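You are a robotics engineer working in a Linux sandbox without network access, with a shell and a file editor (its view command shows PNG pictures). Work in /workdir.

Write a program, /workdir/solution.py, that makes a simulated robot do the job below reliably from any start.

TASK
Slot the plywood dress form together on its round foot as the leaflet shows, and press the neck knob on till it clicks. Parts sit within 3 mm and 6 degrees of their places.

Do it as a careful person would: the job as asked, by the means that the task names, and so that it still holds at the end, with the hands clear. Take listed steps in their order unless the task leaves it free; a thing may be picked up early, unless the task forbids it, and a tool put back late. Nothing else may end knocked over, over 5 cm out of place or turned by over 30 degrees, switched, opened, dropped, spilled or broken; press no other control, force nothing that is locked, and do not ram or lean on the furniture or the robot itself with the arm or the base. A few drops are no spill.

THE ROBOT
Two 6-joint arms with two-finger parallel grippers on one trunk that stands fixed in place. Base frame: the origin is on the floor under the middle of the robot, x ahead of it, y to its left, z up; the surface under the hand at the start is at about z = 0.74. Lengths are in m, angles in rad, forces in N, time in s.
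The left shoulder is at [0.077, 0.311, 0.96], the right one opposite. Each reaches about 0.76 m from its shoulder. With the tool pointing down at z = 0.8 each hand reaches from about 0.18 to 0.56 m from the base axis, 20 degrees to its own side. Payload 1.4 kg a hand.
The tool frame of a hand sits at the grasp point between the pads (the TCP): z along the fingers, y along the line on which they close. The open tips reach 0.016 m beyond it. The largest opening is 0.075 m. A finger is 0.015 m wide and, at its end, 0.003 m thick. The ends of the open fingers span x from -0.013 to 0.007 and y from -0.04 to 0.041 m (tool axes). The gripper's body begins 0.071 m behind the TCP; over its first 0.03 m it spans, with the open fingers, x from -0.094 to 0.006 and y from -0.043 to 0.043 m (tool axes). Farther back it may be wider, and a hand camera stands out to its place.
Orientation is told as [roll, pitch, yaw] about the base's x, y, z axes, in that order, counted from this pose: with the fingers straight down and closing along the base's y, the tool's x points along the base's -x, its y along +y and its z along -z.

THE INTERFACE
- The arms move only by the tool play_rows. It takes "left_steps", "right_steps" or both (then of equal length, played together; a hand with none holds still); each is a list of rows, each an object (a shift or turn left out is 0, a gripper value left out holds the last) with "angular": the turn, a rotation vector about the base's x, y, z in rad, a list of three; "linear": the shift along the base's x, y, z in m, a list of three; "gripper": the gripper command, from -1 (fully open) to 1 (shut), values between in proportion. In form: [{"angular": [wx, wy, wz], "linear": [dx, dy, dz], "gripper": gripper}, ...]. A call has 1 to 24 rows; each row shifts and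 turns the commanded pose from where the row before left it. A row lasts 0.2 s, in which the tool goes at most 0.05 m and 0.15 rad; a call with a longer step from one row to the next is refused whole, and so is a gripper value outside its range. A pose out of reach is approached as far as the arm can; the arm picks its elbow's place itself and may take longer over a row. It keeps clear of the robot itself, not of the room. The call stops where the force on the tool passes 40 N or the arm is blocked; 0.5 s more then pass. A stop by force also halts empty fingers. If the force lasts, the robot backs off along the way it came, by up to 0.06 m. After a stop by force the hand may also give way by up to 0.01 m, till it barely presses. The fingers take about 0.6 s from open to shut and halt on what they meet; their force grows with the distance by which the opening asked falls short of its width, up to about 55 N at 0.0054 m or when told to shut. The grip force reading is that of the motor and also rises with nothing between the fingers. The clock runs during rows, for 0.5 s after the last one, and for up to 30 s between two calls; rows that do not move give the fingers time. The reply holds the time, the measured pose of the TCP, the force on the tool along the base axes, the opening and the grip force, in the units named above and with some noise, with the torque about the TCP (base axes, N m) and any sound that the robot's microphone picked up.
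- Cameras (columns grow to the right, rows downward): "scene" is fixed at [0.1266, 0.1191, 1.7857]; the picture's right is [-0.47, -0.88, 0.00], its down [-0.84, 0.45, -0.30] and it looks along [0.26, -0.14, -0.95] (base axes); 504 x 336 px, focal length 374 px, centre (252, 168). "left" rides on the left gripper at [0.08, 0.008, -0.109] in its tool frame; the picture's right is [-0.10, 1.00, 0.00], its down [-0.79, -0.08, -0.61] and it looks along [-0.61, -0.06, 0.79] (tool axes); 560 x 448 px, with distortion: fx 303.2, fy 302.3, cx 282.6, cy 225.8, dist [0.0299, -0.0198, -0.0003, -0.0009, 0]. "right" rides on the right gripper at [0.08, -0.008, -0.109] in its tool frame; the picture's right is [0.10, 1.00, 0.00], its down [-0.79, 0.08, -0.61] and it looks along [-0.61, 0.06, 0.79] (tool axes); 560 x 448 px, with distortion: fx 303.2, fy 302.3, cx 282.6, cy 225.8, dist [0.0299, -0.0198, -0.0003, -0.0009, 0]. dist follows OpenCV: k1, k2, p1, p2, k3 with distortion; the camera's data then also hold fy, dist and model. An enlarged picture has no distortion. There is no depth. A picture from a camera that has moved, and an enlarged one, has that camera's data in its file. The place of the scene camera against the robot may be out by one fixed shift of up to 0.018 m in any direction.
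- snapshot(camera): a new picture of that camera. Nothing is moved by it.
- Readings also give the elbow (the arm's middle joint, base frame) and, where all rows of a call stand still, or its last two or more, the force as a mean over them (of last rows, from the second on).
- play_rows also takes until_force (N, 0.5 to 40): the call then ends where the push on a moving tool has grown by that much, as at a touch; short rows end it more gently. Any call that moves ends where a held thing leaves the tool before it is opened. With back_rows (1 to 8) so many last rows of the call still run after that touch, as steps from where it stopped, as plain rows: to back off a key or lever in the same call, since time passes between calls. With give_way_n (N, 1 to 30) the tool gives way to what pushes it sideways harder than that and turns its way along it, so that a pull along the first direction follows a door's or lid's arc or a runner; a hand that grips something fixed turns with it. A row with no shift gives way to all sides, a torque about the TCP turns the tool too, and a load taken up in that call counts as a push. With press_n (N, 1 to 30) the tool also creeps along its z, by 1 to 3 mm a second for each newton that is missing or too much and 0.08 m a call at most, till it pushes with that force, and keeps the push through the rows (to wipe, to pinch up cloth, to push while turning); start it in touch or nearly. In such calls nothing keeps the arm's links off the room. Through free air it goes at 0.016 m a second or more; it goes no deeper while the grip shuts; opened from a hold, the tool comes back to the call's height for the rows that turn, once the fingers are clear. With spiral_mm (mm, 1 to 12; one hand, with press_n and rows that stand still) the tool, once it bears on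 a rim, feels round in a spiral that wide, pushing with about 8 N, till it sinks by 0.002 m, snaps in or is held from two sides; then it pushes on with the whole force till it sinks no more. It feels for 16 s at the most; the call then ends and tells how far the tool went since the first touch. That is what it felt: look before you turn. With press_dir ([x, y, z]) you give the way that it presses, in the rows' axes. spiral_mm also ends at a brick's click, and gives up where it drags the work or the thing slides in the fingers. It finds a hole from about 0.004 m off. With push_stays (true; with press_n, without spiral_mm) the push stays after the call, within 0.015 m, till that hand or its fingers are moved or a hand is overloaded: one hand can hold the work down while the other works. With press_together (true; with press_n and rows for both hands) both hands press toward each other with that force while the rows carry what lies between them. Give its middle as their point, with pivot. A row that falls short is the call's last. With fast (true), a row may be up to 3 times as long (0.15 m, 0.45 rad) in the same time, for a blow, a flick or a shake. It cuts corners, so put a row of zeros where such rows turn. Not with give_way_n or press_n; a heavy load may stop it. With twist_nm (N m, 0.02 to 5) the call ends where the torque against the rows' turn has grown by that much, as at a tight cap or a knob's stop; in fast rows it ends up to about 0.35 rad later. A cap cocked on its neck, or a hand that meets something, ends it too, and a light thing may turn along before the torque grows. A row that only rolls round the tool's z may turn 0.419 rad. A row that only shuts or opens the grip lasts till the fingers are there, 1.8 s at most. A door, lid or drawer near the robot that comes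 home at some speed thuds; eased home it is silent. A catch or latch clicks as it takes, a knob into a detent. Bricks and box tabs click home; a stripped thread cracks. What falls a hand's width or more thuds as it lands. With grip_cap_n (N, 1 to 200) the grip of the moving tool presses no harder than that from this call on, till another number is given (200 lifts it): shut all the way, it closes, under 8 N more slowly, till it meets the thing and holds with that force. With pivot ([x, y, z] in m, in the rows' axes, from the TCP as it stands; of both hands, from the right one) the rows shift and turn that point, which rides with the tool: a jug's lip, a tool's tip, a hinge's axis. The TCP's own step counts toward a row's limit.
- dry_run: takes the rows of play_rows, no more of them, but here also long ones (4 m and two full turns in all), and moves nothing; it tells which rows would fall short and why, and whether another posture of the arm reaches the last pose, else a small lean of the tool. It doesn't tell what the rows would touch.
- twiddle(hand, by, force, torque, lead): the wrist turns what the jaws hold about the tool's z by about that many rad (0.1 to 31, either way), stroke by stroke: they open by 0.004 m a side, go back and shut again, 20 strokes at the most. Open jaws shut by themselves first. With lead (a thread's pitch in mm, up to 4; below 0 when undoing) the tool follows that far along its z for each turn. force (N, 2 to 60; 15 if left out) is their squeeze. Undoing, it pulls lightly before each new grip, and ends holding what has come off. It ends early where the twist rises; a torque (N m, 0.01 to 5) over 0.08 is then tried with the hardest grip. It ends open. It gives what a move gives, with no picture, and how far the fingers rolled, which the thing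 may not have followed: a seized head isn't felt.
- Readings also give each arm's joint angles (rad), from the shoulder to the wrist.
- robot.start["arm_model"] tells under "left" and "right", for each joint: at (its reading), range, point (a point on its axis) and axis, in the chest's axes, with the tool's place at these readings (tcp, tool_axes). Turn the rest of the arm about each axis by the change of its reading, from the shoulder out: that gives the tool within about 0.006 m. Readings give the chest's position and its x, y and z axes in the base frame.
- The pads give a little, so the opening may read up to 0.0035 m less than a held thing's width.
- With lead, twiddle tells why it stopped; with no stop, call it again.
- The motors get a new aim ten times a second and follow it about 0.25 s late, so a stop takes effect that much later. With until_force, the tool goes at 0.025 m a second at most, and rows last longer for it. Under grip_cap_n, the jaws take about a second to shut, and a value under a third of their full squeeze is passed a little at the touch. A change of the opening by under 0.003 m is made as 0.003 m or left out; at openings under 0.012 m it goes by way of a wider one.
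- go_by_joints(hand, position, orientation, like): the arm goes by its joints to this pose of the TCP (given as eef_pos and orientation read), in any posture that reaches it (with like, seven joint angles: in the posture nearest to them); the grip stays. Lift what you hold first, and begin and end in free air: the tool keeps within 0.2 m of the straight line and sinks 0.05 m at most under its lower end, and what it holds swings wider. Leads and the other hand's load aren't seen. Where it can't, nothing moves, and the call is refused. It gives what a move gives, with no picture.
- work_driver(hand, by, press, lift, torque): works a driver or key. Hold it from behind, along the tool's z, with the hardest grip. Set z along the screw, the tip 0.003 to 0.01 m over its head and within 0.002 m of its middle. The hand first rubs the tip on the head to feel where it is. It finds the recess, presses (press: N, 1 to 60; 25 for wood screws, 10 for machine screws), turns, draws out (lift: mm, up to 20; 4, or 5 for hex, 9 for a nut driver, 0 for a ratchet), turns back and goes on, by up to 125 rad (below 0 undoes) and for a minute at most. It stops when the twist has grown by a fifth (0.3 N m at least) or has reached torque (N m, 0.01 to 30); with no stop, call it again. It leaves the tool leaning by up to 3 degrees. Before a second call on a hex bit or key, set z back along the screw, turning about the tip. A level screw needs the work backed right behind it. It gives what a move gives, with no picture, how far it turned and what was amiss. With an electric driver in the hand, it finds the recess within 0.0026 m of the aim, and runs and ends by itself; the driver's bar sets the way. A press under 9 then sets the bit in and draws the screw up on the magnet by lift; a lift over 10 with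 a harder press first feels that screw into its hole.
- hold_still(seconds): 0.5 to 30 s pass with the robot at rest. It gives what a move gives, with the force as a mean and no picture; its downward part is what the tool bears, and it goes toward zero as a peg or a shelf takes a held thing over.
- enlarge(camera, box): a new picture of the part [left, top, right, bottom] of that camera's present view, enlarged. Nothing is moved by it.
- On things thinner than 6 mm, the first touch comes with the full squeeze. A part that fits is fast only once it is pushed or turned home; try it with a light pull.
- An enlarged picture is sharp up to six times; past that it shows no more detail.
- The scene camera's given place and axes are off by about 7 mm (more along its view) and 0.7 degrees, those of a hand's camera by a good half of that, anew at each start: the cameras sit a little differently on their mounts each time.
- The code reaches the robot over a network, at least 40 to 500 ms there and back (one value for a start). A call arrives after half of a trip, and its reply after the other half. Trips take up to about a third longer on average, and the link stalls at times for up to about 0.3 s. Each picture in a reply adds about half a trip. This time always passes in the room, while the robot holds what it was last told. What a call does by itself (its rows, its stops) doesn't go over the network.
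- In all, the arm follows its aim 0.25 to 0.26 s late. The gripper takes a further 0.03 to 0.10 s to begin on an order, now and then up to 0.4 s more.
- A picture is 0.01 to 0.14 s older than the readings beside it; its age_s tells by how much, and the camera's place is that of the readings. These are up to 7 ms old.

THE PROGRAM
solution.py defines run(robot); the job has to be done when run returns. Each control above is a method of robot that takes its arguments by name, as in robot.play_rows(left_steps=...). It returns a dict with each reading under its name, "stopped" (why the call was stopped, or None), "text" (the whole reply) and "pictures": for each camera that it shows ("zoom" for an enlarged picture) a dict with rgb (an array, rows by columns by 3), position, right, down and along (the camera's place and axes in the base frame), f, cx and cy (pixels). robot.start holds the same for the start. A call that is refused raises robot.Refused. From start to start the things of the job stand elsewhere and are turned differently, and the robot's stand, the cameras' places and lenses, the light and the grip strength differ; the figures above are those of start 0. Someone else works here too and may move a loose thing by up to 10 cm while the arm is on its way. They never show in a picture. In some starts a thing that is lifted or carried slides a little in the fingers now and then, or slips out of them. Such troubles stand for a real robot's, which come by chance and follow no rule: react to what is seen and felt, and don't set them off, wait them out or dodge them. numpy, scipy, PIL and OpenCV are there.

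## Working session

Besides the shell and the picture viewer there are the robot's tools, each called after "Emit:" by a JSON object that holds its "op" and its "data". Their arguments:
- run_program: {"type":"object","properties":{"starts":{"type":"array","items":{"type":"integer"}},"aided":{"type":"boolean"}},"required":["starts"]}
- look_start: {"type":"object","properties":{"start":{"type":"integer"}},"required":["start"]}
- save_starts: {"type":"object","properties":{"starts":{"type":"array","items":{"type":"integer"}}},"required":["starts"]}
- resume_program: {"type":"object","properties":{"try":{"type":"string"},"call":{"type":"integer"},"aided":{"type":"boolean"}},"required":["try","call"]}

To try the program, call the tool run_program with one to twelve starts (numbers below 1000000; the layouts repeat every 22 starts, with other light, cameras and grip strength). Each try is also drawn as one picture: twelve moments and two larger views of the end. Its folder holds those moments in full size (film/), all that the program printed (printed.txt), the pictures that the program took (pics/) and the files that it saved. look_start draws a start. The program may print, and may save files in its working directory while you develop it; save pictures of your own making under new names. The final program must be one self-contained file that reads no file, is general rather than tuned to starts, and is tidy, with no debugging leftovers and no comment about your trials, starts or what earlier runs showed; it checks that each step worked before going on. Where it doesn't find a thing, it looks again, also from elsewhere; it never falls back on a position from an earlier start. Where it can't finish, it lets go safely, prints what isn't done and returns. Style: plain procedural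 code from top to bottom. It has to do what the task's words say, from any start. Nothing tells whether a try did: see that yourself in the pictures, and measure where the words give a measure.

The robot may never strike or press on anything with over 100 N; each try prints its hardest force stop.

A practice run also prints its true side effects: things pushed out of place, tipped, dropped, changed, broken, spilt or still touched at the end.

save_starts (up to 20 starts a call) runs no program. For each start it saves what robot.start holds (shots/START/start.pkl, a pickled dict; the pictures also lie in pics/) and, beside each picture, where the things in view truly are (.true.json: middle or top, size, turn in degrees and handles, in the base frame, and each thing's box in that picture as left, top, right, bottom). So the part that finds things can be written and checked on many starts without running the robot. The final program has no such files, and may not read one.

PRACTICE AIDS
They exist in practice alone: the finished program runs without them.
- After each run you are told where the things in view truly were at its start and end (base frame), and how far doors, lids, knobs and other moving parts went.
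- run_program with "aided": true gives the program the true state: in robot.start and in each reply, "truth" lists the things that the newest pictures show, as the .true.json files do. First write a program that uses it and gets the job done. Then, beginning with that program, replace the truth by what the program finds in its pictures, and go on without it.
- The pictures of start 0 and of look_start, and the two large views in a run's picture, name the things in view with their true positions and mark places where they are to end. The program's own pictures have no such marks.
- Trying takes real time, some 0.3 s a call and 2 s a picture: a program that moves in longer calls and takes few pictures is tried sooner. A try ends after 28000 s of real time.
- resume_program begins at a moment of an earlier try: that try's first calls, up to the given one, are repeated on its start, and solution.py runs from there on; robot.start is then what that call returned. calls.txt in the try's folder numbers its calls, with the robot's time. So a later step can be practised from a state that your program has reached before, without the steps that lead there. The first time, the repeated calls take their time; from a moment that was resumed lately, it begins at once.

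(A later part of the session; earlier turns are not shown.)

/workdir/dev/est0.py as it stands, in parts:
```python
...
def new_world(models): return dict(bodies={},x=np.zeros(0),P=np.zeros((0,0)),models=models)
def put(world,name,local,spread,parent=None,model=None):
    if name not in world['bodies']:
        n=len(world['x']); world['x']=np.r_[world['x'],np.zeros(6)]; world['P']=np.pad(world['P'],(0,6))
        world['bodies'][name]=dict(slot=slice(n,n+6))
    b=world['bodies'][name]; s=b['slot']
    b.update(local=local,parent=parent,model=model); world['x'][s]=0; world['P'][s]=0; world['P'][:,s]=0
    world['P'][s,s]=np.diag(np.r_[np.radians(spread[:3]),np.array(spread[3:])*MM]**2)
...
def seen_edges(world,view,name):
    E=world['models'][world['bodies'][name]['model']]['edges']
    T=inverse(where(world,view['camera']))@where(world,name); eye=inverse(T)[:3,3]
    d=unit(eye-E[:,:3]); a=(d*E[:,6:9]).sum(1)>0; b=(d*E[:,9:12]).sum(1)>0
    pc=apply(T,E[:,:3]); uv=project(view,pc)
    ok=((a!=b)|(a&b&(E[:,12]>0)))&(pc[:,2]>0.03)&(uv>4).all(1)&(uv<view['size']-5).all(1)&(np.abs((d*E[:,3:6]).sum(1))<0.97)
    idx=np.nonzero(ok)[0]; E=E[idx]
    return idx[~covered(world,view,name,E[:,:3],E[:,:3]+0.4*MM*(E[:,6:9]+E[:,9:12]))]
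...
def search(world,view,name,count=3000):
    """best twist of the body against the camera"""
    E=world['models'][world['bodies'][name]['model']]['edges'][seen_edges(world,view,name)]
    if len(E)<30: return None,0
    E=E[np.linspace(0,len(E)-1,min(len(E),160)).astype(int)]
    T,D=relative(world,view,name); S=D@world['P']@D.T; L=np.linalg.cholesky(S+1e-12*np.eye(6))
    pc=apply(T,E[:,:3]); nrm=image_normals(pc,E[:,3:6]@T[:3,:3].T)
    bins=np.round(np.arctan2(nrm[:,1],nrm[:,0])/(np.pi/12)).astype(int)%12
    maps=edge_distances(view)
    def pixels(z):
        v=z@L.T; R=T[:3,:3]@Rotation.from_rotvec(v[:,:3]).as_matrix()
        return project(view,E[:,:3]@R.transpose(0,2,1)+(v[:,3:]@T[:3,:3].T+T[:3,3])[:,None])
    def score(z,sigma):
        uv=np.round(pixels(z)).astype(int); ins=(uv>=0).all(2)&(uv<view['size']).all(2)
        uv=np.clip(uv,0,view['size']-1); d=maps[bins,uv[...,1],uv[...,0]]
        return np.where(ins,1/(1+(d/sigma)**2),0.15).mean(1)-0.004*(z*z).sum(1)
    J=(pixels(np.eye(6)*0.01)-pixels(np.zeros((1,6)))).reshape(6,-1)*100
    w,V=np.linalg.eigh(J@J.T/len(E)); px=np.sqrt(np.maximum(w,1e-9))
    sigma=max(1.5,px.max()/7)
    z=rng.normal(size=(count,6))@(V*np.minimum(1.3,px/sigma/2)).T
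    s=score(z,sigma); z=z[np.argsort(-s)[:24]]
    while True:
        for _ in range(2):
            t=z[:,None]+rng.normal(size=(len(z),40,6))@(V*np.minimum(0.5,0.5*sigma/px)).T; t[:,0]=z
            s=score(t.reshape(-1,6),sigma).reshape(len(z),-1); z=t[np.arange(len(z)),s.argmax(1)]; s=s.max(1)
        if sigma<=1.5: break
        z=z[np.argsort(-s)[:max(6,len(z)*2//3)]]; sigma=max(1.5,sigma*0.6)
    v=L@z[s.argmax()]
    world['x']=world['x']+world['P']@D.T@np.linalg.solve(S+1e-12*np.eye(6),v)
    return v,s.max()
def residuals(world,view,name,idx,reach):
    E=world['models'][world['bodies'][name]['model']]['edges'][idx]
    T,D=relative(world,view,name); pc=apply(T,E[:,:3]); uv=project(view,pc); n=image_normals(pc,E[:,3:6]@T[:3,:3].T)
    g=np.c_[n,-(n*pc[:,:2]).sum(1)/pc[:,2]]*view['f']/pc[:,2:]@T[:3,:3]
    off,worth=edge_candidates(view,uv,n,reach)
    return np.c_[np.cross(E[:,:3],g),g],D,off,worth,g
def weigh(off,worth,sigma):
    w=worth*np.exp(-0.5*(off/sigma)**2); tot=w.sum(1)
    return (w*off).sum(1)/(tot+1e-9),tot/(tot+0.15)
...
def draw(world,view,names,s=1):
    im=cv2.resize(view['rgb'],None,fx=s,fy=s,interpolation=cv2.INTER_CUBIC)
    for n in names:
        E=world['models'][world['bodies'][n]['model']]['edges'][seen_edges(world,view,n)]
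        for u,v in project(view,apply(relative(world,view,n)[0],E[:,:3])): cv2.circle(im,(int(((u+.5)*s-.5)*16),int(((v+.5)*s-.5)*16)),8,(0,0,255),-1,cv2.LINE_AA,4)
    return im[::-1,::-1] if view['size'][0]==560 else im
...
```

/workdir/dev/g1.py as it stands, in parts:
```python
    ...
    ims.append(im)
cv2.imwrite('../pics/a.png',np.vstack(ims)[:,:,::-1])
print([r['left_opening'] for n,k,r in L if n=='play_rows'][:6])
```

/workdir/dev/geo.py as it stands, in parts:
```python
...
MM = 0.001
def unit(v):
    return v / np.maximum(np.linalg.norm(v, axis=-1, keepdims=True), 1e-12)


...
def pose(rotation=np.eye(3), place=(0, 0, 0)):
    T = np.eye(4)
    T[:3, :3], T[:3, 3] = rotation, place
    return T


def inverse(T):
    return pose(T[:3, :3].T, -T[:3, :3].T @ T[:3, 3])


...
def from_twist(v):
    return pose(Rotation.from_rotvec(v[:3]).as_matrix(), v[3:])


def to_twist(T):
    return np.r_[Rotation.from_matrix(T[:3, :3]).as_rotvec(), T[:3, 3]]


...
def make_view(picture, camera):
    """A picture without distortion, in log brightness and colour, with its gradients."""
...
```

View /workdir/pics/a.png

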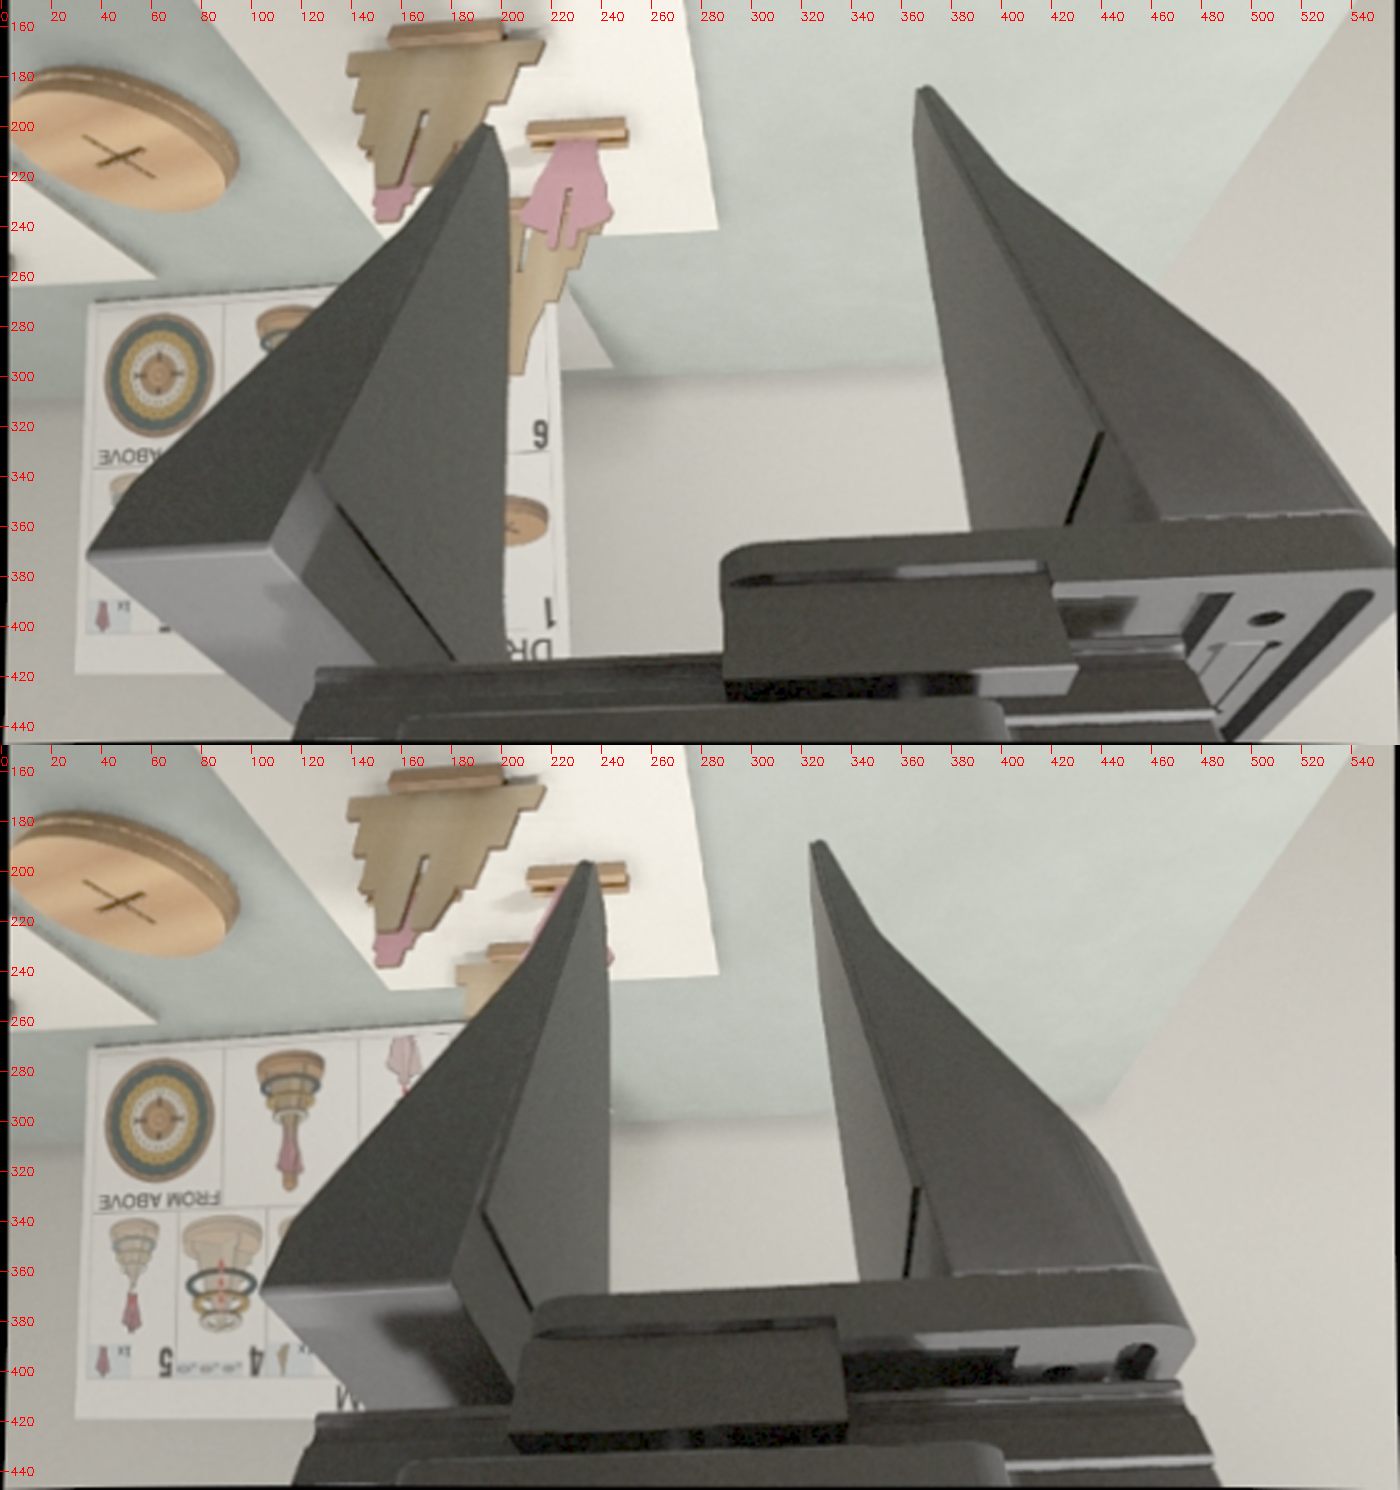

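```bash
cd /workdir/dev; cat > g2.py <<'EOF'
import pickle
from est0 import *
np.set_printoptions(precision=4,suppress=True,linewidth=200)
def tool_pose(r,h): return pose(Rotation.from_euler('xyz',r[h+'_orientation']).as_matrix()@np.diag([-1.,1,-1]),r[h+'_eef_pos'])
M={}
for h in ('left','right'):
    ms=[]
    for s in range(20):
        d=pickle.load(open(f'../shots/{s}/start.pkl','rb')); v=make_view(d['pictures'][h],'c'); m=inverse(tool_pose(d,h))@v['told']; ms.append(to_twist(m))
        if s<4: print(h,{k:d['pictures'][h][k] for k in('f','fy','cx','cy','dist')})
    ms=np.array(ms); print(h,ms.mean(0),ms.std(0)); M[h]=from_twist(ms.mean(0))
L=pickle.load(open('../runs/007_start8/log.pkl','rb'))
sn=[(k['camera'],r['pictures'][k['camera']]) for n,k,r in L if n=='snapshot']; v=make_view(sn[0][1],'c'); m=M['left']
def ray(x,y): return m[:3,:3]@np.r_[(np.array([(x-1)/2.5,(y-1)/2.5+150])-v['centre'])/v['f'],1]
for nm,s,a,b in [('tip in',-1,(494,125),(594,862)),('tip out',-1,(483,126),(581,862)),('far',-1,(508,168),(607,905)),('kink',-1,(400,238),(523,965)),('kink2',-1,(130,488),(292,1236)),('base out',-1,(86,553),(262,1292)),('base in',-1,(272,545),(452,1285)),('pad',-1,(316,472),(482,1210)),('faredge',-1,(504,560),(609,1295)),
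 ('tip in',1,(917,90),(811,842)),('tip out',1,(931,86),(826,841)),('far',1,(912,135),(809,885)),('kink',1,(1008,178),(880,930)),('kink2',1,(1262,375),(1085,1130)),('base out',1,(1360,513),(1153,1268)),('pad',1,(1103,430),(919,1187)),('base in',1,(1160,520),(950,1273)),('plate',1,(722,560),(536,1305)),('faredge',1,(971,525),(860,1279))]:
    r1,r2=ray(*a),ray(b[0],b[1]-745); t=np.linalg.lstsq(np.c_[r1,-r2],Y*s*0.01845,rcond=None)[0]
    print(nm,s,np.round((m[:3,3]+r1*t[0])*1000,1))
EOF
python3 g2.py
```

```text
left {'f': 303.2, 'fy': 302.3, 'cx': 282.6, 'cy': 225.8, 'dist': array([ 0.0299, -0.0198, -0.0003, -0.0009,  0.    ])}
left {'f': 303.2, 'fy': 302.3, 'cx': 282.6, 'cy': 225.8, 'dist': array([ 0.0299, -0.0198, -0.0003, -0.0009,  0.    ])}
left {'f': 303.2, 'fy': 302.3, 'cx': 282.6, 'cy': 225.8, 'dist': array([ 0.0299, -0.0198, -0.0003, -0.0009,  0.    ])}
left {'f': 303.2, 'fy': 302.3, 'cx': 282.6, 'cy': 225.8, 'dist': array([ 0.0299, -0.0198, -0.0003, -0.0009,  0.    ])}
left [-0.4967 -0.5471  1.6018  0.0803  0.0077 -0.1104] [0.0008 0.0012 0.0009 0.0005 0.0005 0.0002]
right {'f': 303.2, 'fy': 302.3, 'cx': 282.6, 'cy': 225.8, 'dist': array([ 0.0299, -0.0198, -0.0003, -0.0009,  0.    ])}
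right {'f': 303.2, 'fy': 302.3, 'cx': 282.6, 'cy': 225.8, 'dist': array([ 0.0299, -0.0198, -0.0003, -0.0009,  0.    ])}
right {'f': 303.2, 'fy': 302.3, 'cx': 282.6, 'cy': 225.8, 'dist': array([ 0.0299, -0.0198, -0.0003, -0.0009,  0.    ])}
right {'f': 303.2, 'fy': 302.3, 'cx': 282.6, 'cy': 225.8, 'dist': array([ 0.0299, -0.0198, -0.0003, -0.0009,  0.    ])}
right [-0.5335 -0.4835  1.4153  0.08   -0.0075 -0.1093] [0.0013 0.0014 0.0009 0.0007 0.0006 0.0003]
tip in -1 [  9.2 -38.1   5.9]
tip out -1 [  8.  -40.9   7.9]
far -1 [  2.  -36.6   2.3]
kink -1 [ 11.8 -43.8 -27.4]
kink2 -1 [ 11.1 -61.6 -65.4]
base out -1 [ 11.3 -61.6 -72.5]
base in -1 [ 10.6 -42.6 -72.3]
pad -1 [ 10.1 -41.7 -64.1]
faredge -1 [-46.9 -40.  -45.8]
tip in 1 [ 9.6 37.8  5. ]
tip out 1 [ 9.3 40.6  6.5]
far 1 [ 1.3 37.2  3.5]
kink 1 [ 10.1  45.  -22.1]
kink2 1 [  9.5  60.5 -58.5]
base out 1 [  8.6  61.  -73.5]
pad 1 [ 10.4  41.3 -64.6]
base in 1 [ 11.9  41.7 -74.9]
plate 1 [  7.1   2.1 -74.2]
faredge 1 [-45.   39.8 -44.7]
```

```bash
cd /workdir/dev; cat > ba.py <<'EOF'
from est0 import *
def shape_ba(w,links,build,p,keys,x0,sigmas,prior=1.0,verbose=True):
    p0=dict(p); Pi=np.linalg.inv(w['P']); n=len(w['x']); m=len(keys)
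    for sg in sigmas:
        w['models']=M=build(p); dM=[]
        for k in keys:
            q=dict(p); q[k]+=1e-5; M2=build(q)
            dM.append({a:(M2[a]['edges'][:,:3]-M[a]['edges'][:,:3])/1e-5 for a in M if M2[a]['edges'].shape==M[a]['edges'].shape})
        A=np.zeros((n+m,n+m)); b=np.zeros(n+m); A[:n,:n]=Pi; b[:n]=Pi@(x0-w['x'])
        A[n:,n:]=np.eye(m)/prior**2; b[n:]=[(p0[k]-p[k])/prior**2 for k in keys]; st=[]
        for v,nm in links:
            i=seen_edges(w,v,nm)
            if len(i)<8: continue
            H,D,off,worth,g=residuals(w,v,nm,i,int(2.5*sg+1)); r,wt=weigh(off,worth,sg); md=w['bodies'][nm]['model']
            st.append((wt.mean(),np.sqrt((wt*r*r).sum()/wt.sum())))
            Hs=np.array([(d[md][i]*g).sum(1) if md in d else np.zeros(len(i)) for d in dM]).T.reshape(len(i),m)
            F=np.c_[H@D,Hs]; A+=(F.T*wt)@F; b+=F.T@(wt*r)
        d=np.linalg.solve(A,b); w['x']=w['x']+d[:n]
        for k,e in zip(keys,d[n:]): p[k]+=e
        if verbose: print(sg,np.mean(st,0))
    w['models']=build(p); sd=np.sqrt(np.diag(np.linalg.inv(A)))[n:]
    print(' '.join(f'{k}={p[k]:.2f}({s:.2f})' for k,s in zip(keys,sd)))
    return st
def tool_pose(r,h): return pose(Rotation.from_euler('xyz',r[h+'_orientation']).as_matrix()@np.diag([-1.,1,-1]),r[h+'_eef_pos'])
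EOF
cat > g3.py <<'EOF'
import pickle
from ba import *
np.set_printoptions(precision=2,suppress=True,linewidth=200)
p=dict(xa=5.,za=12.,ya=0.3,yb=3.,xc=-4.,zc=11.,yc=0.,xk=6.5,yk=7.,zk=-19.,x2=6.,y2=23.5,z2=-56.,xf=-50.,yf=2.,zf=-40.)
def line(a,b,n,t0=0.1,t1=0.9):
    a,b=np.array(a)*MM,np.array(b)*MM
    return np.array([np.r_[a+(b-a)*t,unit(b-a),X,-X,1] for t in np.linspace(t0,t1,n)])
def fe(p,s,op):
    g=type('g',(),p); f=lambda x,y,z:(x,s*(y+op/2),z)
    A,B,C,K,K2,F=f(g.xa,g.ya,g.za),f(g.xa,g.yb,g.za),f(g.xc,g.yc,g.zc),f(g.xk,g.yk,g.zk),f(g.x2,g.y2,g.z2),f(g.xf,g.yf,g.zf)
    return np.r_[line(A,B,4,0.35,0.65),line(B,K,16),line(K,K2,24),line(C,F,24,0.12,0.9)]
def build(p): return {f'g{op}':dict(edges=np.r_[fe(p,1,op),fe(p,-1,op)],solids=[]) for op in (75,38.1)}
w=new_world(build(p)); links=[]
for op in (75,38.1): put(w,f'g{op}',np.eye(4),np.ones(6)*1e-3,model=f'g{op}')
MOUNT={'left':from_twist(np.array([-0.4967,-0.5471,1.6018,0.0803,0.0077,-0.1104])),'right':from_twist(np.array([-0.5335,-0.4835,1.4153,0.08,-0.0075,-0.1093]))}
items=[]
for s in range(20):
    d=pickle.load(open(f'../shots/{s}/start.pkl','rb'))
    for h in MOUNT: items.append((f'{h}{s}',h,d['pictures'][h],75))
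for s in (0,5,8):
    L=pickle.load(open(f'../runs/007_start{s}/log.pkl','rb'))
    for h in MOUNT:
        sn=[r['pictures'][h] for n,k,r in L if n=='snapshot' and k['camera']==h]
        items+=[(f'{h}{s}',h,sn[0],75),(f'{h}{s}',h,sn[1],38.1)]
for c,h,pic,op in items:
    v=make_view(pic,c)
    if c not in w['bodies']:
        put(w,c,MOUNT[h],(0.4,0.4,0.4,4,4,4)); _,sc=search(w,v,'g75'); v.pop('distances')
    links.append((v,f'g{op}'))
st=shape_ba(w,links,build,p,list(p),0*w['x'],(4,3,2,2,1.5,1,1,1,0.8,0.8),prior=5)
print(np.array(st).T)
o=np.array([np.r_[np.degrees(w['x'][b['slot']][:3]),(b['local'][:3,:3]@w['x'][b['slot']][3:])*1000] for n,b in w['bodies'].items() if n[0]!='g'])
print(o[:20]); print(o[::2].mean(0),o[1::2].mean(0),o.std(0))
cv2.imwrite('../pics/a.png',np.hstack([draw(w,links[i][0],[links[i][1]],2)[100:620] for i in (16,43)])[:,:,::-1])
EOF
python3 g3.py
```

```text
4 [0.85 0.77]
3 [0.84 0.4 ]
2 [0.84 0.3 ]
2 [0.85 0.23]
1.5 [0.84 0.21]
1 [0.84 0.2 ]
1 [0.84 0.19]
1 [0.84 0.19]
0.8 [0.84 0.19]
0.8 [0.84 0.19]
xa=7.12(0.67) za=12.47(0.73) ya=0.30(5.00) yb=2.49(0.12) xc=-4.78(3.40) zc=11.68(3.74) yc=-0.58(0.24) xk=7.02(0.64) yk=7.24(0.11) zk=-13.77(0.68) x2=7.48(0.65) y2=24.24(1.90) z2=-55.68(4.63) xf=-50.82(3.39) yf=2.23(0.23) zf=-39.24(3.74)
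[[0.84 0.85 0.85 0.81 0.83 0.84 0.84 0.84 0.86 0.85 0.82 0.84 0.85 0.85 0.84 0.85 0.85 0.85 0.84 0.85 0.84 0.84 0.85 0.84 0.86 0.81 0.84 0.84 0.84 0.84 0.84 0.83 0.84 0.85 0.85 0.85 0.84 0.85 0.85
  0.85 0.84 0.83 0.83 0.84 0.84 0.83 0.82 0.81 0.82 0.85 0.85 0.84]
 [0.21 0.21 0.21 0.23 0.17 0.15 0.16 0.19 0.18 0.19 0.24 0.16 0.21 0.17 0.22 0.15 0.18 0.16 0.16 0.14 0.16 0.17 0.2  0.28 0.17 0.2  0.19 0.17 0.18 0.19 0.18 0.19 0.24 0.19 0.18 0.16 0.18 0.16 0.16
  0.18 0.17 0.15 0.24 0.19 0.19 0.18 0.24 0.22 0.28 0.23 0.17 0.16]]
[[ -0.22  -0.28  -0.08  -5.06   0.55  -1.46]
 [ -0.17  -0.03  -0.04  -3.87   1.27   1.04]
 [ -0.08  -0.26  -0.28  -0.15   3.58   3.5 ]
 [  0.19  -0.46  -0.2    0.8    0.23   2.24]
 [ -0.28  -0.35  -0.05   1.44  -4.12  -4.6 ]
 [  0.11  -0.13   0.24   8.6   -1.14  -6.25]
 [ -0.09  -0.15   0.03 -12.34  -4.79  13.5 ]
 [ -0.18   0.16   0.43   3.27  -4.42  -5.01]
 [  0.52  -0.11   0.07  -0.31   0.02   3.36]
 [  0.13   0.2    0.11   6.35  -0.04  -6.1 ]
 [  0.32  -0.41   0.22  -1.66  -0.69  -2.11]
 [ -0.15  -0.01   0.29   1.64   0.31  -9.2 ]
 [  0.25  -0.03   0.56  -0.63   3.17   0.53]
 [ -0.5   -0.03  -0.19  -2.38   3.07   1.31]
 [  0.16  -0.15   0.33   3.25  -2.71  -0.33]
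 [  0.22  -0.18   0.15  -1.36   0.27   3.06]
 [ -0.39  -0.2    0.02  -3.03   0.59   8.91]
 [ -0.11   0.11  -0.07   1.2    0.73  -0.36]
 [ -0.09  -0.01   0.46  -1.39  -0.35  -1.92]
 [ -0.04   0.3    0.42  -0.94   2.94  -0.74]]
[-0.05 -0.09  0.07 -1.27  0.22  0.91] [ 0.05 -0.07 -0.03  1.2  -0.36 -1.13] [0.23 0.16 0.23 3.76 2.47 4.59]
```

```bash
cd /workdir; ls; ls dev runs; wc -l dev/*.py
```

```text
dev
pics
runs
shots
solution.py
start0
dev:
ba.py
base.py
est0.py
f1.py
g1.py
g2.py
g3.py
geo.py
k0.py
kin.py
kinlib.py
mont.py
ov0.py
rect0.py
shapes0.py
t1.py
t2.py
t3.py
t4.py
w5.pkl

runs:
002_start0
003_start1
003_start10
003_start13
003_start19
003_start3
004_start0
005_start0
006_start0
007_start0
007_start5
007_start8
   24 dev/ba.py
   34 dev/base.py
  117 dev/est0.py
   22 dev/f1.py
   13 dev/g1.py
   18 dev/g2.py
   34 dev/g3.py
  215 dev/geo.py
   21 dev/k0.py
   51 dev/kin.py
   35 dev/kinlib.py
   14 dev/mont.py
   23 dev/ov0.py
   38 dev/rect0.py
   40 dev/shapes0.py
   16 dev/t1.py
   32 dev/t2.py
   26 dev/t3.py
   33 dev/t4.py
  806 total
```

```bash
cd /workdir/dev; cat kinlib.py base.py geo.py
```

```text
import numpy as np
from scipy.spatial.transform import Rotation as Ro
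def Rx(a): c,s=np.cos(a),np.sin(a); return np.array([[1,0,0],[0,c,-s],[0,s,c]])
def Ry(a): c,s=np.cos(a),np.sin(a); return np.array([[c,0,s],[0,1,0],[-s,0,c]])
def Rz(a): c,s=np.cos(a),np.sin(a); return np.array([[c,-s,0],[s,c,0],[0,0,1]])
SIDE={'left':1,'right':-1}
DOWN=np.diag([-1.,1,-1])
FL=np.array([[0,0,1.],[0,1,0],[-1,0,0]])
LO=np.array([-2.583,-1.536,0.035,-1.536,0.035,-2.059]); HI=np.array([3.019,2.059,3.054,1.536,3.107,2.059])
def fk(h,q):
    s=SIDE[h]
    R=Rz(-s*q[0]); p=np.array([0.06,0.3*s,0.96])+R@[0.02,0,0]
    R=R@Ry(q[1]); p=p+R@[0,0,0.264]
    R=R@Ry(q[2]-np.pi/2); p=p+R@[0.245,0,0.06]
    R=R@Ry(q[3]); p=p+R@[0.074,0,0]
    R=R@Rz(s*(q[4]-np.pi/2))@Rx(-s*q[5])
    return p+R@[0.1663,0,-0.044], R@FL
def ik(h,p,R):
    s=SIDE[h]
    W=p-0.1663*R[:,2]-0.044*R[:,0]-np.array([0.06,0.3*s,0.96])
    az=np.arctan2(W[1],W[0]); Rl=Rz(-az)@R@FL.T
    z=Rl[:,0]; pit=np.arctan2(-z[2],z[0]); yaw=np.arcsin(np.clip(z[1],-1,1))
    M=(Ry(pit)@Rz(yaw)).T@Rl; roll=np.arctan2(M[2,1],M[1,1])
    r=np.hypot(W[0],W[1])-0.02-0.074*np.cos(pit); hh=W[2]+0.074*np.sin(pit)
    a,b=0.264,np.hypot(0.245,0.06); D=np.hypot(r,hh)
    c=(D*D-a*a-b*b)/(2*a*b)
    if abs(c)>1: return None,a+b-D
    e=np.arccos(c); q1=np.arctan2(r,hh)-np.arctan2(b*np.sin(e),a+b*np.cos(e))
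    q2=e+np.arctan2(0.06,0.245)
    q=np.array([-s*az,q1,q2,pit-q1-(q2-np.pi/2),np.pi/2+s*yaw,-s*roll])
    return q,a+b-D
def margin(h,p,R):
    q,m=ik(h,p,R)
    if q is None: return m
    return min(m,0.1*np.min(np.minimum(q-LO,HI-q)))
import pickle, time
LOG=[]
def pose_of(r,h):
    return np.array(r[h+'_eef_pos']), Ro.from_euler('xyz',r[h+'_orientation']).as_matrix()@DOWN
def tool(yaw,pitch,roll=0):
    return Rz(np.radians(yaw))@Ry(-np.radians(pitch))@DOWN@Rz(np.radians(roll))
class Rob:
    def __init__(s,robot):
        s.r=robot; s.last=dict(robot.start); LOG.append(('start',{},robot.start))
    def call(s,name,**k):
        r=getattr(s.r,name)(**k); LOG.append((name,k,r)); s.last.update(r); return r
    def move(s,h,p,R,step=0.03,grip=None,**k):
        p0,R0=pose_of(s.last,h)
        d=np.array(p)-p0; w=Ro.from_matrix(R@R0.T).as_rotvec()
        n=int(max(1,np.ceil(np.linalg.norm(d)/step),np.ceil(np.linalg.norm(w)/0.12)))
        row={'linear':(d/n).tolist(),'angular':(w/n).tolist()}
        if grip is not None: row['gripper']=grip
        while n>0:
            m=min(n,24); r=s.call('play_rows',**{h+'_steps':[row]*m},**k); n-=m
        p1,R1=pose_of(s.last,h)
        print('move',h,np.round(p,4),'err mm',np.round((p1-p)*1000,1),'deg',np.round(np.degrees(Ro.from_matrix(R1@R.T).as_rotvec()),2),r['stopped'],'F',r[h+'_contact_force'],list(r.get('pictures',{})))
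        return r
    def zoom_at(s,cam,P,z):
        p=s.call('snapshot',camera=cam)['pictures'][cam] if False else None
    def save(s):
        pickle.dump(LOG,open('log.pkl','wb'))
def proj(p,P):
    d=np.asarray(P)-p['position']; z=d@p['along']
    return p['cx']+p['f']*(d@p['right'])/z, p['cy']+p.get('fy',p['f'])*(d@p['down'])/z
def zoom_at(b,cam,pic,P,z):
    u,v=proj(pic,P); H,W=pic['rgb'].shape[:2]; w,h=W/z,H/z
    l=float(np.clip(u-w/2,0,W-w)); t=float(np.clip(v-h/2,0,H-h))
    return b.call('enlarge',camera=cam,box=[l,t,l+w,t+h])
def snap(b,cam): return b.call('snapshot',camera=cam)['pictures'][cam]
import numpy as np
import cv2
from scipy.spatial import ConvexHull
from scipy.spatial.transform import Rotation

MM = 0.001


def unit(v):
    return v / np.maximum(np.linalg.norm(v, axis=-1, keepdims=True), 1e-12)


def turn(axis, degrees):
    return Rotation.from_rotvec(np.radians(degrees) * unit(np.asarray(axis, float))).as_matrix()


def pose(rotation=np.eye(3), place=(0, 0, 0)):
    T = np.eye(4)
    T[:3, :3], T[:3, 3] = rotation, place
    return T


def inverse(T):
    return pose(T[:3, :3].T, -T[:3, :3].T @ T[:3, 3])


def apply(T, points):
    return np.asarray(points) @ T[:3, :3].T + T[:3, 3]


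def from_twist(v):
    return pose(Rotation.from_rotvec(v[:3]).as_matrix(), v[3:])


def to_twist(T):
    return np.r_[Rotation.from_matrix(T[:3, :3]).as_rotvec(), T[:3, 3]]


def adjoint(T):
    A = np.zeros((6, 6))
    A[:3, :3] = A[3:, 3:] = T[:3, :3]
    A[3:, :3] = np.cross(T[:3, 3], T[:3, :3].T).T
    return A


X, Y, Z = np.eye(3)
UPRIGHT = np.array([X, Z, -Y]).T


def circle(radius, count=48):
    a = np.arange(count) * 2 * np.pi / count
    return np.c_[np.cos(a), np.sin(a)] * np.reshape(radius, (-1, 1))


def mirrored(half):
    half = np.array(half, float)
    return np.r_[half, half[::-1] * [-1, 1]]


def rectangle(a, b, middle=(0, 0)):
    return np.array([[-a, -b], [a, -b], [a, b], [-a, b]], float) + middle


def slab(loops, low, high, axes=np.eye(3)):
    """A solid cut from sheet, with a signed distance map of its outline (outer loop first)."""
    corner = loops[0].min(0) - 12
    size = loops[0].max(0) + 12 - corner
    cell = max(0.25, size.max() / 600)
    mask = np.zeros((size[::-1] / cell).astype(int) + 1, np.uint8)
    cv2.fillPoly(mask, [np.round((loop - corner) / cell * 16).astype(np.int32) for loop in loops], 1, shift=4)
    field = (cv2.distanceTransform(1 - mask, cv2.DIST_L2, 5) - cv2.distanceTransform(mask, cv2.DIST_L2, 5)) * cell
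    return dict(axes=axes, field=field * MM, corner=corner * MM, cell=cell * MM,
                low=np.r_[loops[0].min(0), low] * MM, high=np.r_[loops[0].max(0), high] * MM)


def rim(loop, height, side, step, axes=np.eye(3)):
    """Edge samples of a loop on the face that looks along side * z: point, tangent, both normals, crease."""
    rows = []
    for a, b in zip(loop, np.roll(loop, -1, 0)):
        length = np.linalg.norm(b - a)
        t = (b - a) / max(length, 1e-9)
        count = int(round(length / step + 0.15))
        for k in range(count):
            p = (a + (b - a) * (k + 0.5) / count) * MM
            rows.append(np.r_[axes @ [*p, height * MM], axes @ [*t, 0], axes @ [0, 0, side], axes @ [t[1], -t[0], 0], 1])
    return np.array(rows).reshape(-1, 13)


def skin(solid, side, step):
    """Points well inside one face of a slab, with their normal."""
    u, v = (g.ravel() for g in np.meshgrid(*[np.arange(solid['low'][i], solid['high'][i], step * MM) for i in (0, 1)]))
    inside = field_at(solid, np.c_[u, v]) < -1.5 * MM
    w = np.full(inside.sum(), solid['high' if side > 0 else 'low'][2])
    return np.c_[np.c_[u[inside], v[inside], w] @ solid['axes'].T, np.tile(solid['axes'][:, 2] * side, (len(w), 1))]


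def field_at(solid, points):
    index = np.round((points[..., :2] - solid['corner']) / solid['cell']).astype(int)
    rows, columns = solid['field'].shape
    return solid['field'][np.clip(index[..., 1], 0, rows - 1), np.clip(index[..., 0], 0, columns - 1)]


def sheet_part(loops, low, high, colour, axes=np.eye(3), step=1.6):
    solid = slab(loops, low, high, axes)
    edges = [rim(loop, w, side, step, axes) for loop in loops for w, side in ((low, -1), (high, 1))]
    return dict(solids=[solid], edges=np.concatenate(edges), colour=colour,
                skin=np.r_[skin(solid, 1, 2 * step), skin(solid, -1, 2 * step)])


def turned_part(profile, creases, colour, count=36):
    """A solid of revolution; the profile (radius, height) runs counter-clockwise round its wall."""
    profile = np.array(profile, float) * MM
    along = unit(np.diff(profile, axis=0))
    normal = np.c_[along[:, 1], -along[:, 0]]
    edges, points = [], []
    for angle in np.arange(count) * 360 / count:
        R, half = turn(Z, angle), turn(Z, 180 / count)
        for i in range(len(along)):
            n, t = R @ [normal[i, 0], 0, normal[i, 1]], R @ [along[i, 0], 0, along[i, 1]]
            if i:
                before = R @ [normal[i - 1, 0], 0, normal[i - 1, 1]]
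                edges.append(np.r_[R @ [profile[i, 0], 0, profile[i, 1]], R @ Y, before, n, i in creases])
            pieces = max(1, int(np.linalg.norm(profile[i + 1] - profile[i]) / 0.002))
            for k in range(pieces if abs(normal[i, 1]) < 0.99 and normal[i, 0] > 0 else 0):
                r, h = profile[i] + (profile[i + 1] - profile[i]) * (k + 0.5) / pieces
                edges.append(np.r_[R @ [r, 0, h], t, half @ n, half.T @ n, 0])
                if k % 2 == 0:
                    points.append(np.r_[R @ [r, 0, h], n])
    return dict(edges=np.array(edges), skin=np.array(points), colour=colour, solids=[])


def hidden_by_slab(solid, points, eye, margin):
    """Which of the points have the slab between them and the eye (all in the part's frame)."""
    p = points @ solid['axes']
    d = eye @ solid['axes'] - p
    d[np.abs(d) < 1e-9] = 1e-9
    a, b = (solid['low'] - margin - p) / d, (solid['high'] + margin - p) / d
    enter, leave = np.maximum(np.minimum(a, b).max(1), 0), np.minimum(np.maximum(a, b).min(1), 1)
    hidden = enter < leave
    t = enter[hidden, None] + (leave - enter)[hidden, None] * np.linspace(0, 1, 14)
    hidden[hidden] = (field_at(solid, p[hidden, None] + t[..., None] * d[hidden, None]) < margin - 0.2 * MM).any(1)
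    return hidden


def hidden_by_hull(planes, points, eye, margin):
    height = points @ planes[:, :3].T + planes[:, 3] - margin
    slope = (eye - points) @ planes[:, :3].T
    slope[np.abs(slope) < 1e-9] = 1e-9
    t = -height / slope
    return np.where(slope < 0, t, 0).max(1) < np.where(slope > 0, t, 1).min(1)


def make_view(picture, camera):
    """A picture without distortion, in log brightness and colour, with its gradients."""
    rgb, f = picture['rgb'], picture['f']
    if 'dist' in picture:
        lens = np.array([[f, 0, picture['cx']], [0, picture['fy'], picture['cy']], [0, 0, 1]])
        ideal = lens.copy()
        ideal[1, 1] = f
        rgb = cv2.undistort(rgb, lens, np.array(picture['dist']), None, ideal)
    level = cv2.GaussianBlur(np.log(rgb.astype(np.float32) + 20), (0, 0), 0.9)
    r, g, b = cv2.split(level)
    tone = cv2.merge([(r + g + b) / 3, 1.5 * (r - g), 1.2 * (g - b)])
    gradient = [cv2.Sobel(tone, cv2.CV_32F, *order, ksize=3, scale=1 / 8) for order in ((1, 0), (0, 1))]
    return dict(camera=camera, rgb=rgb, f=f, centre=np.array([picture['cx'], picture['cy']]) - 0.5,
                size=np.array(rgb.shape[1::-1]), gx=gradient[0], gy=gradient[1],
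                told=pose(Rotation.from_matrix(np.array([picture[k] for k in ('right', 'down', 'along')]).T).as_matrix(),
                          picture['position']))


def project(view, points):
    return points[..., :2] / np.maximum(points[..., 2:], 0.01) * view['f'] + view['centre']


def sample(image, pixels):
    pixels = pixels.astype(np.float32)
    return cv2.remap(image, pixels[..., 0], pixels[..., 1], cv2.INTER_LINEAR)


def image_normals(points, tangents):
    t = tangents[:, :2] * points[:, 2:] - points[:, :2] * tangents[:, 2:]
    return unit(np.c_[-t[:, 1], t[:, 0]])


def edge_candidates(view, pixels, normals, reach):
    """The three best edges along each normal: their offsets in pixels and their worth from 0 to 1."""
    steps = np.arange(-reach - 1, reach + 2)
    places = pixels[:, None] + normals[:, None] * steps[:, None]
    gx, gy = sample(view['gx'], places), sample(view['gy'], places)
    nx, ny = normals[:, 0, None, None], normals[:, 1, None, None]
    across, along = np.linalg.norm(gx * nx + gy * ny, axis=2), np.linalg.norm(gy * nx - gx * ny, axis=2)
    a, b, c = across[:, :-2], across[:, 1:-1], across[:, 2:]
    clean = np.maximum(b - 1.5 * along[:, 1:-1] - 0.006, 0)
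    worth = np.where((b > a) & (b >= c), clean / (clean + 0.025), 0)
    offset = steps[1:-1] + 0.5 * (a - c) / np.minimum(a - 2 * b + c, -1e-9)
    best = np.argsort(-worth, axis=1)[:, :3]
    worth = np.take_along_axis(worth, best, 1)
    return np.where(worth > 0, np.take_along_axis(offset, best, 1), 0), worth


def edge_distances(view):
    """For twelve directions, the distance of each pixel from the nearest edge that runs that way."""
    if 'distances' not in view:
        gx, gy = view['gx'], view['gy']
        xx, xy, yy = (gx * gx).sum(2), (gx * gy).sum(2), (gy * gy).sum(2)
        angle, strength = 0.5 * np.arctan2(2 * xy, xx - yy), np.sqrt(xx + yy)
        grid = np.dstack(np.meshgrid(*map(np.arange, view['size'])))
        across = np.dstack([np.cos(angle), np.sin(angle)])
        ridge = (strength > 0.02) & (strength >= sample(strength, grid + across)) & (strength > sample(strength, grid - across))
        maps = []
        for k in range(12):
            like = np.abs((angle - k * np.pi / 12 + np.pi / 2) % np.pi - np.pi / 2) < 0.3
            maps.append(cv2.distanceTransform((~(ridge & like)).astype(np.uint8), cv2.DIST_L2, 3))
        view['distances'] = np.minimum(np.array(maps), 99)
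    return view['distances']
```

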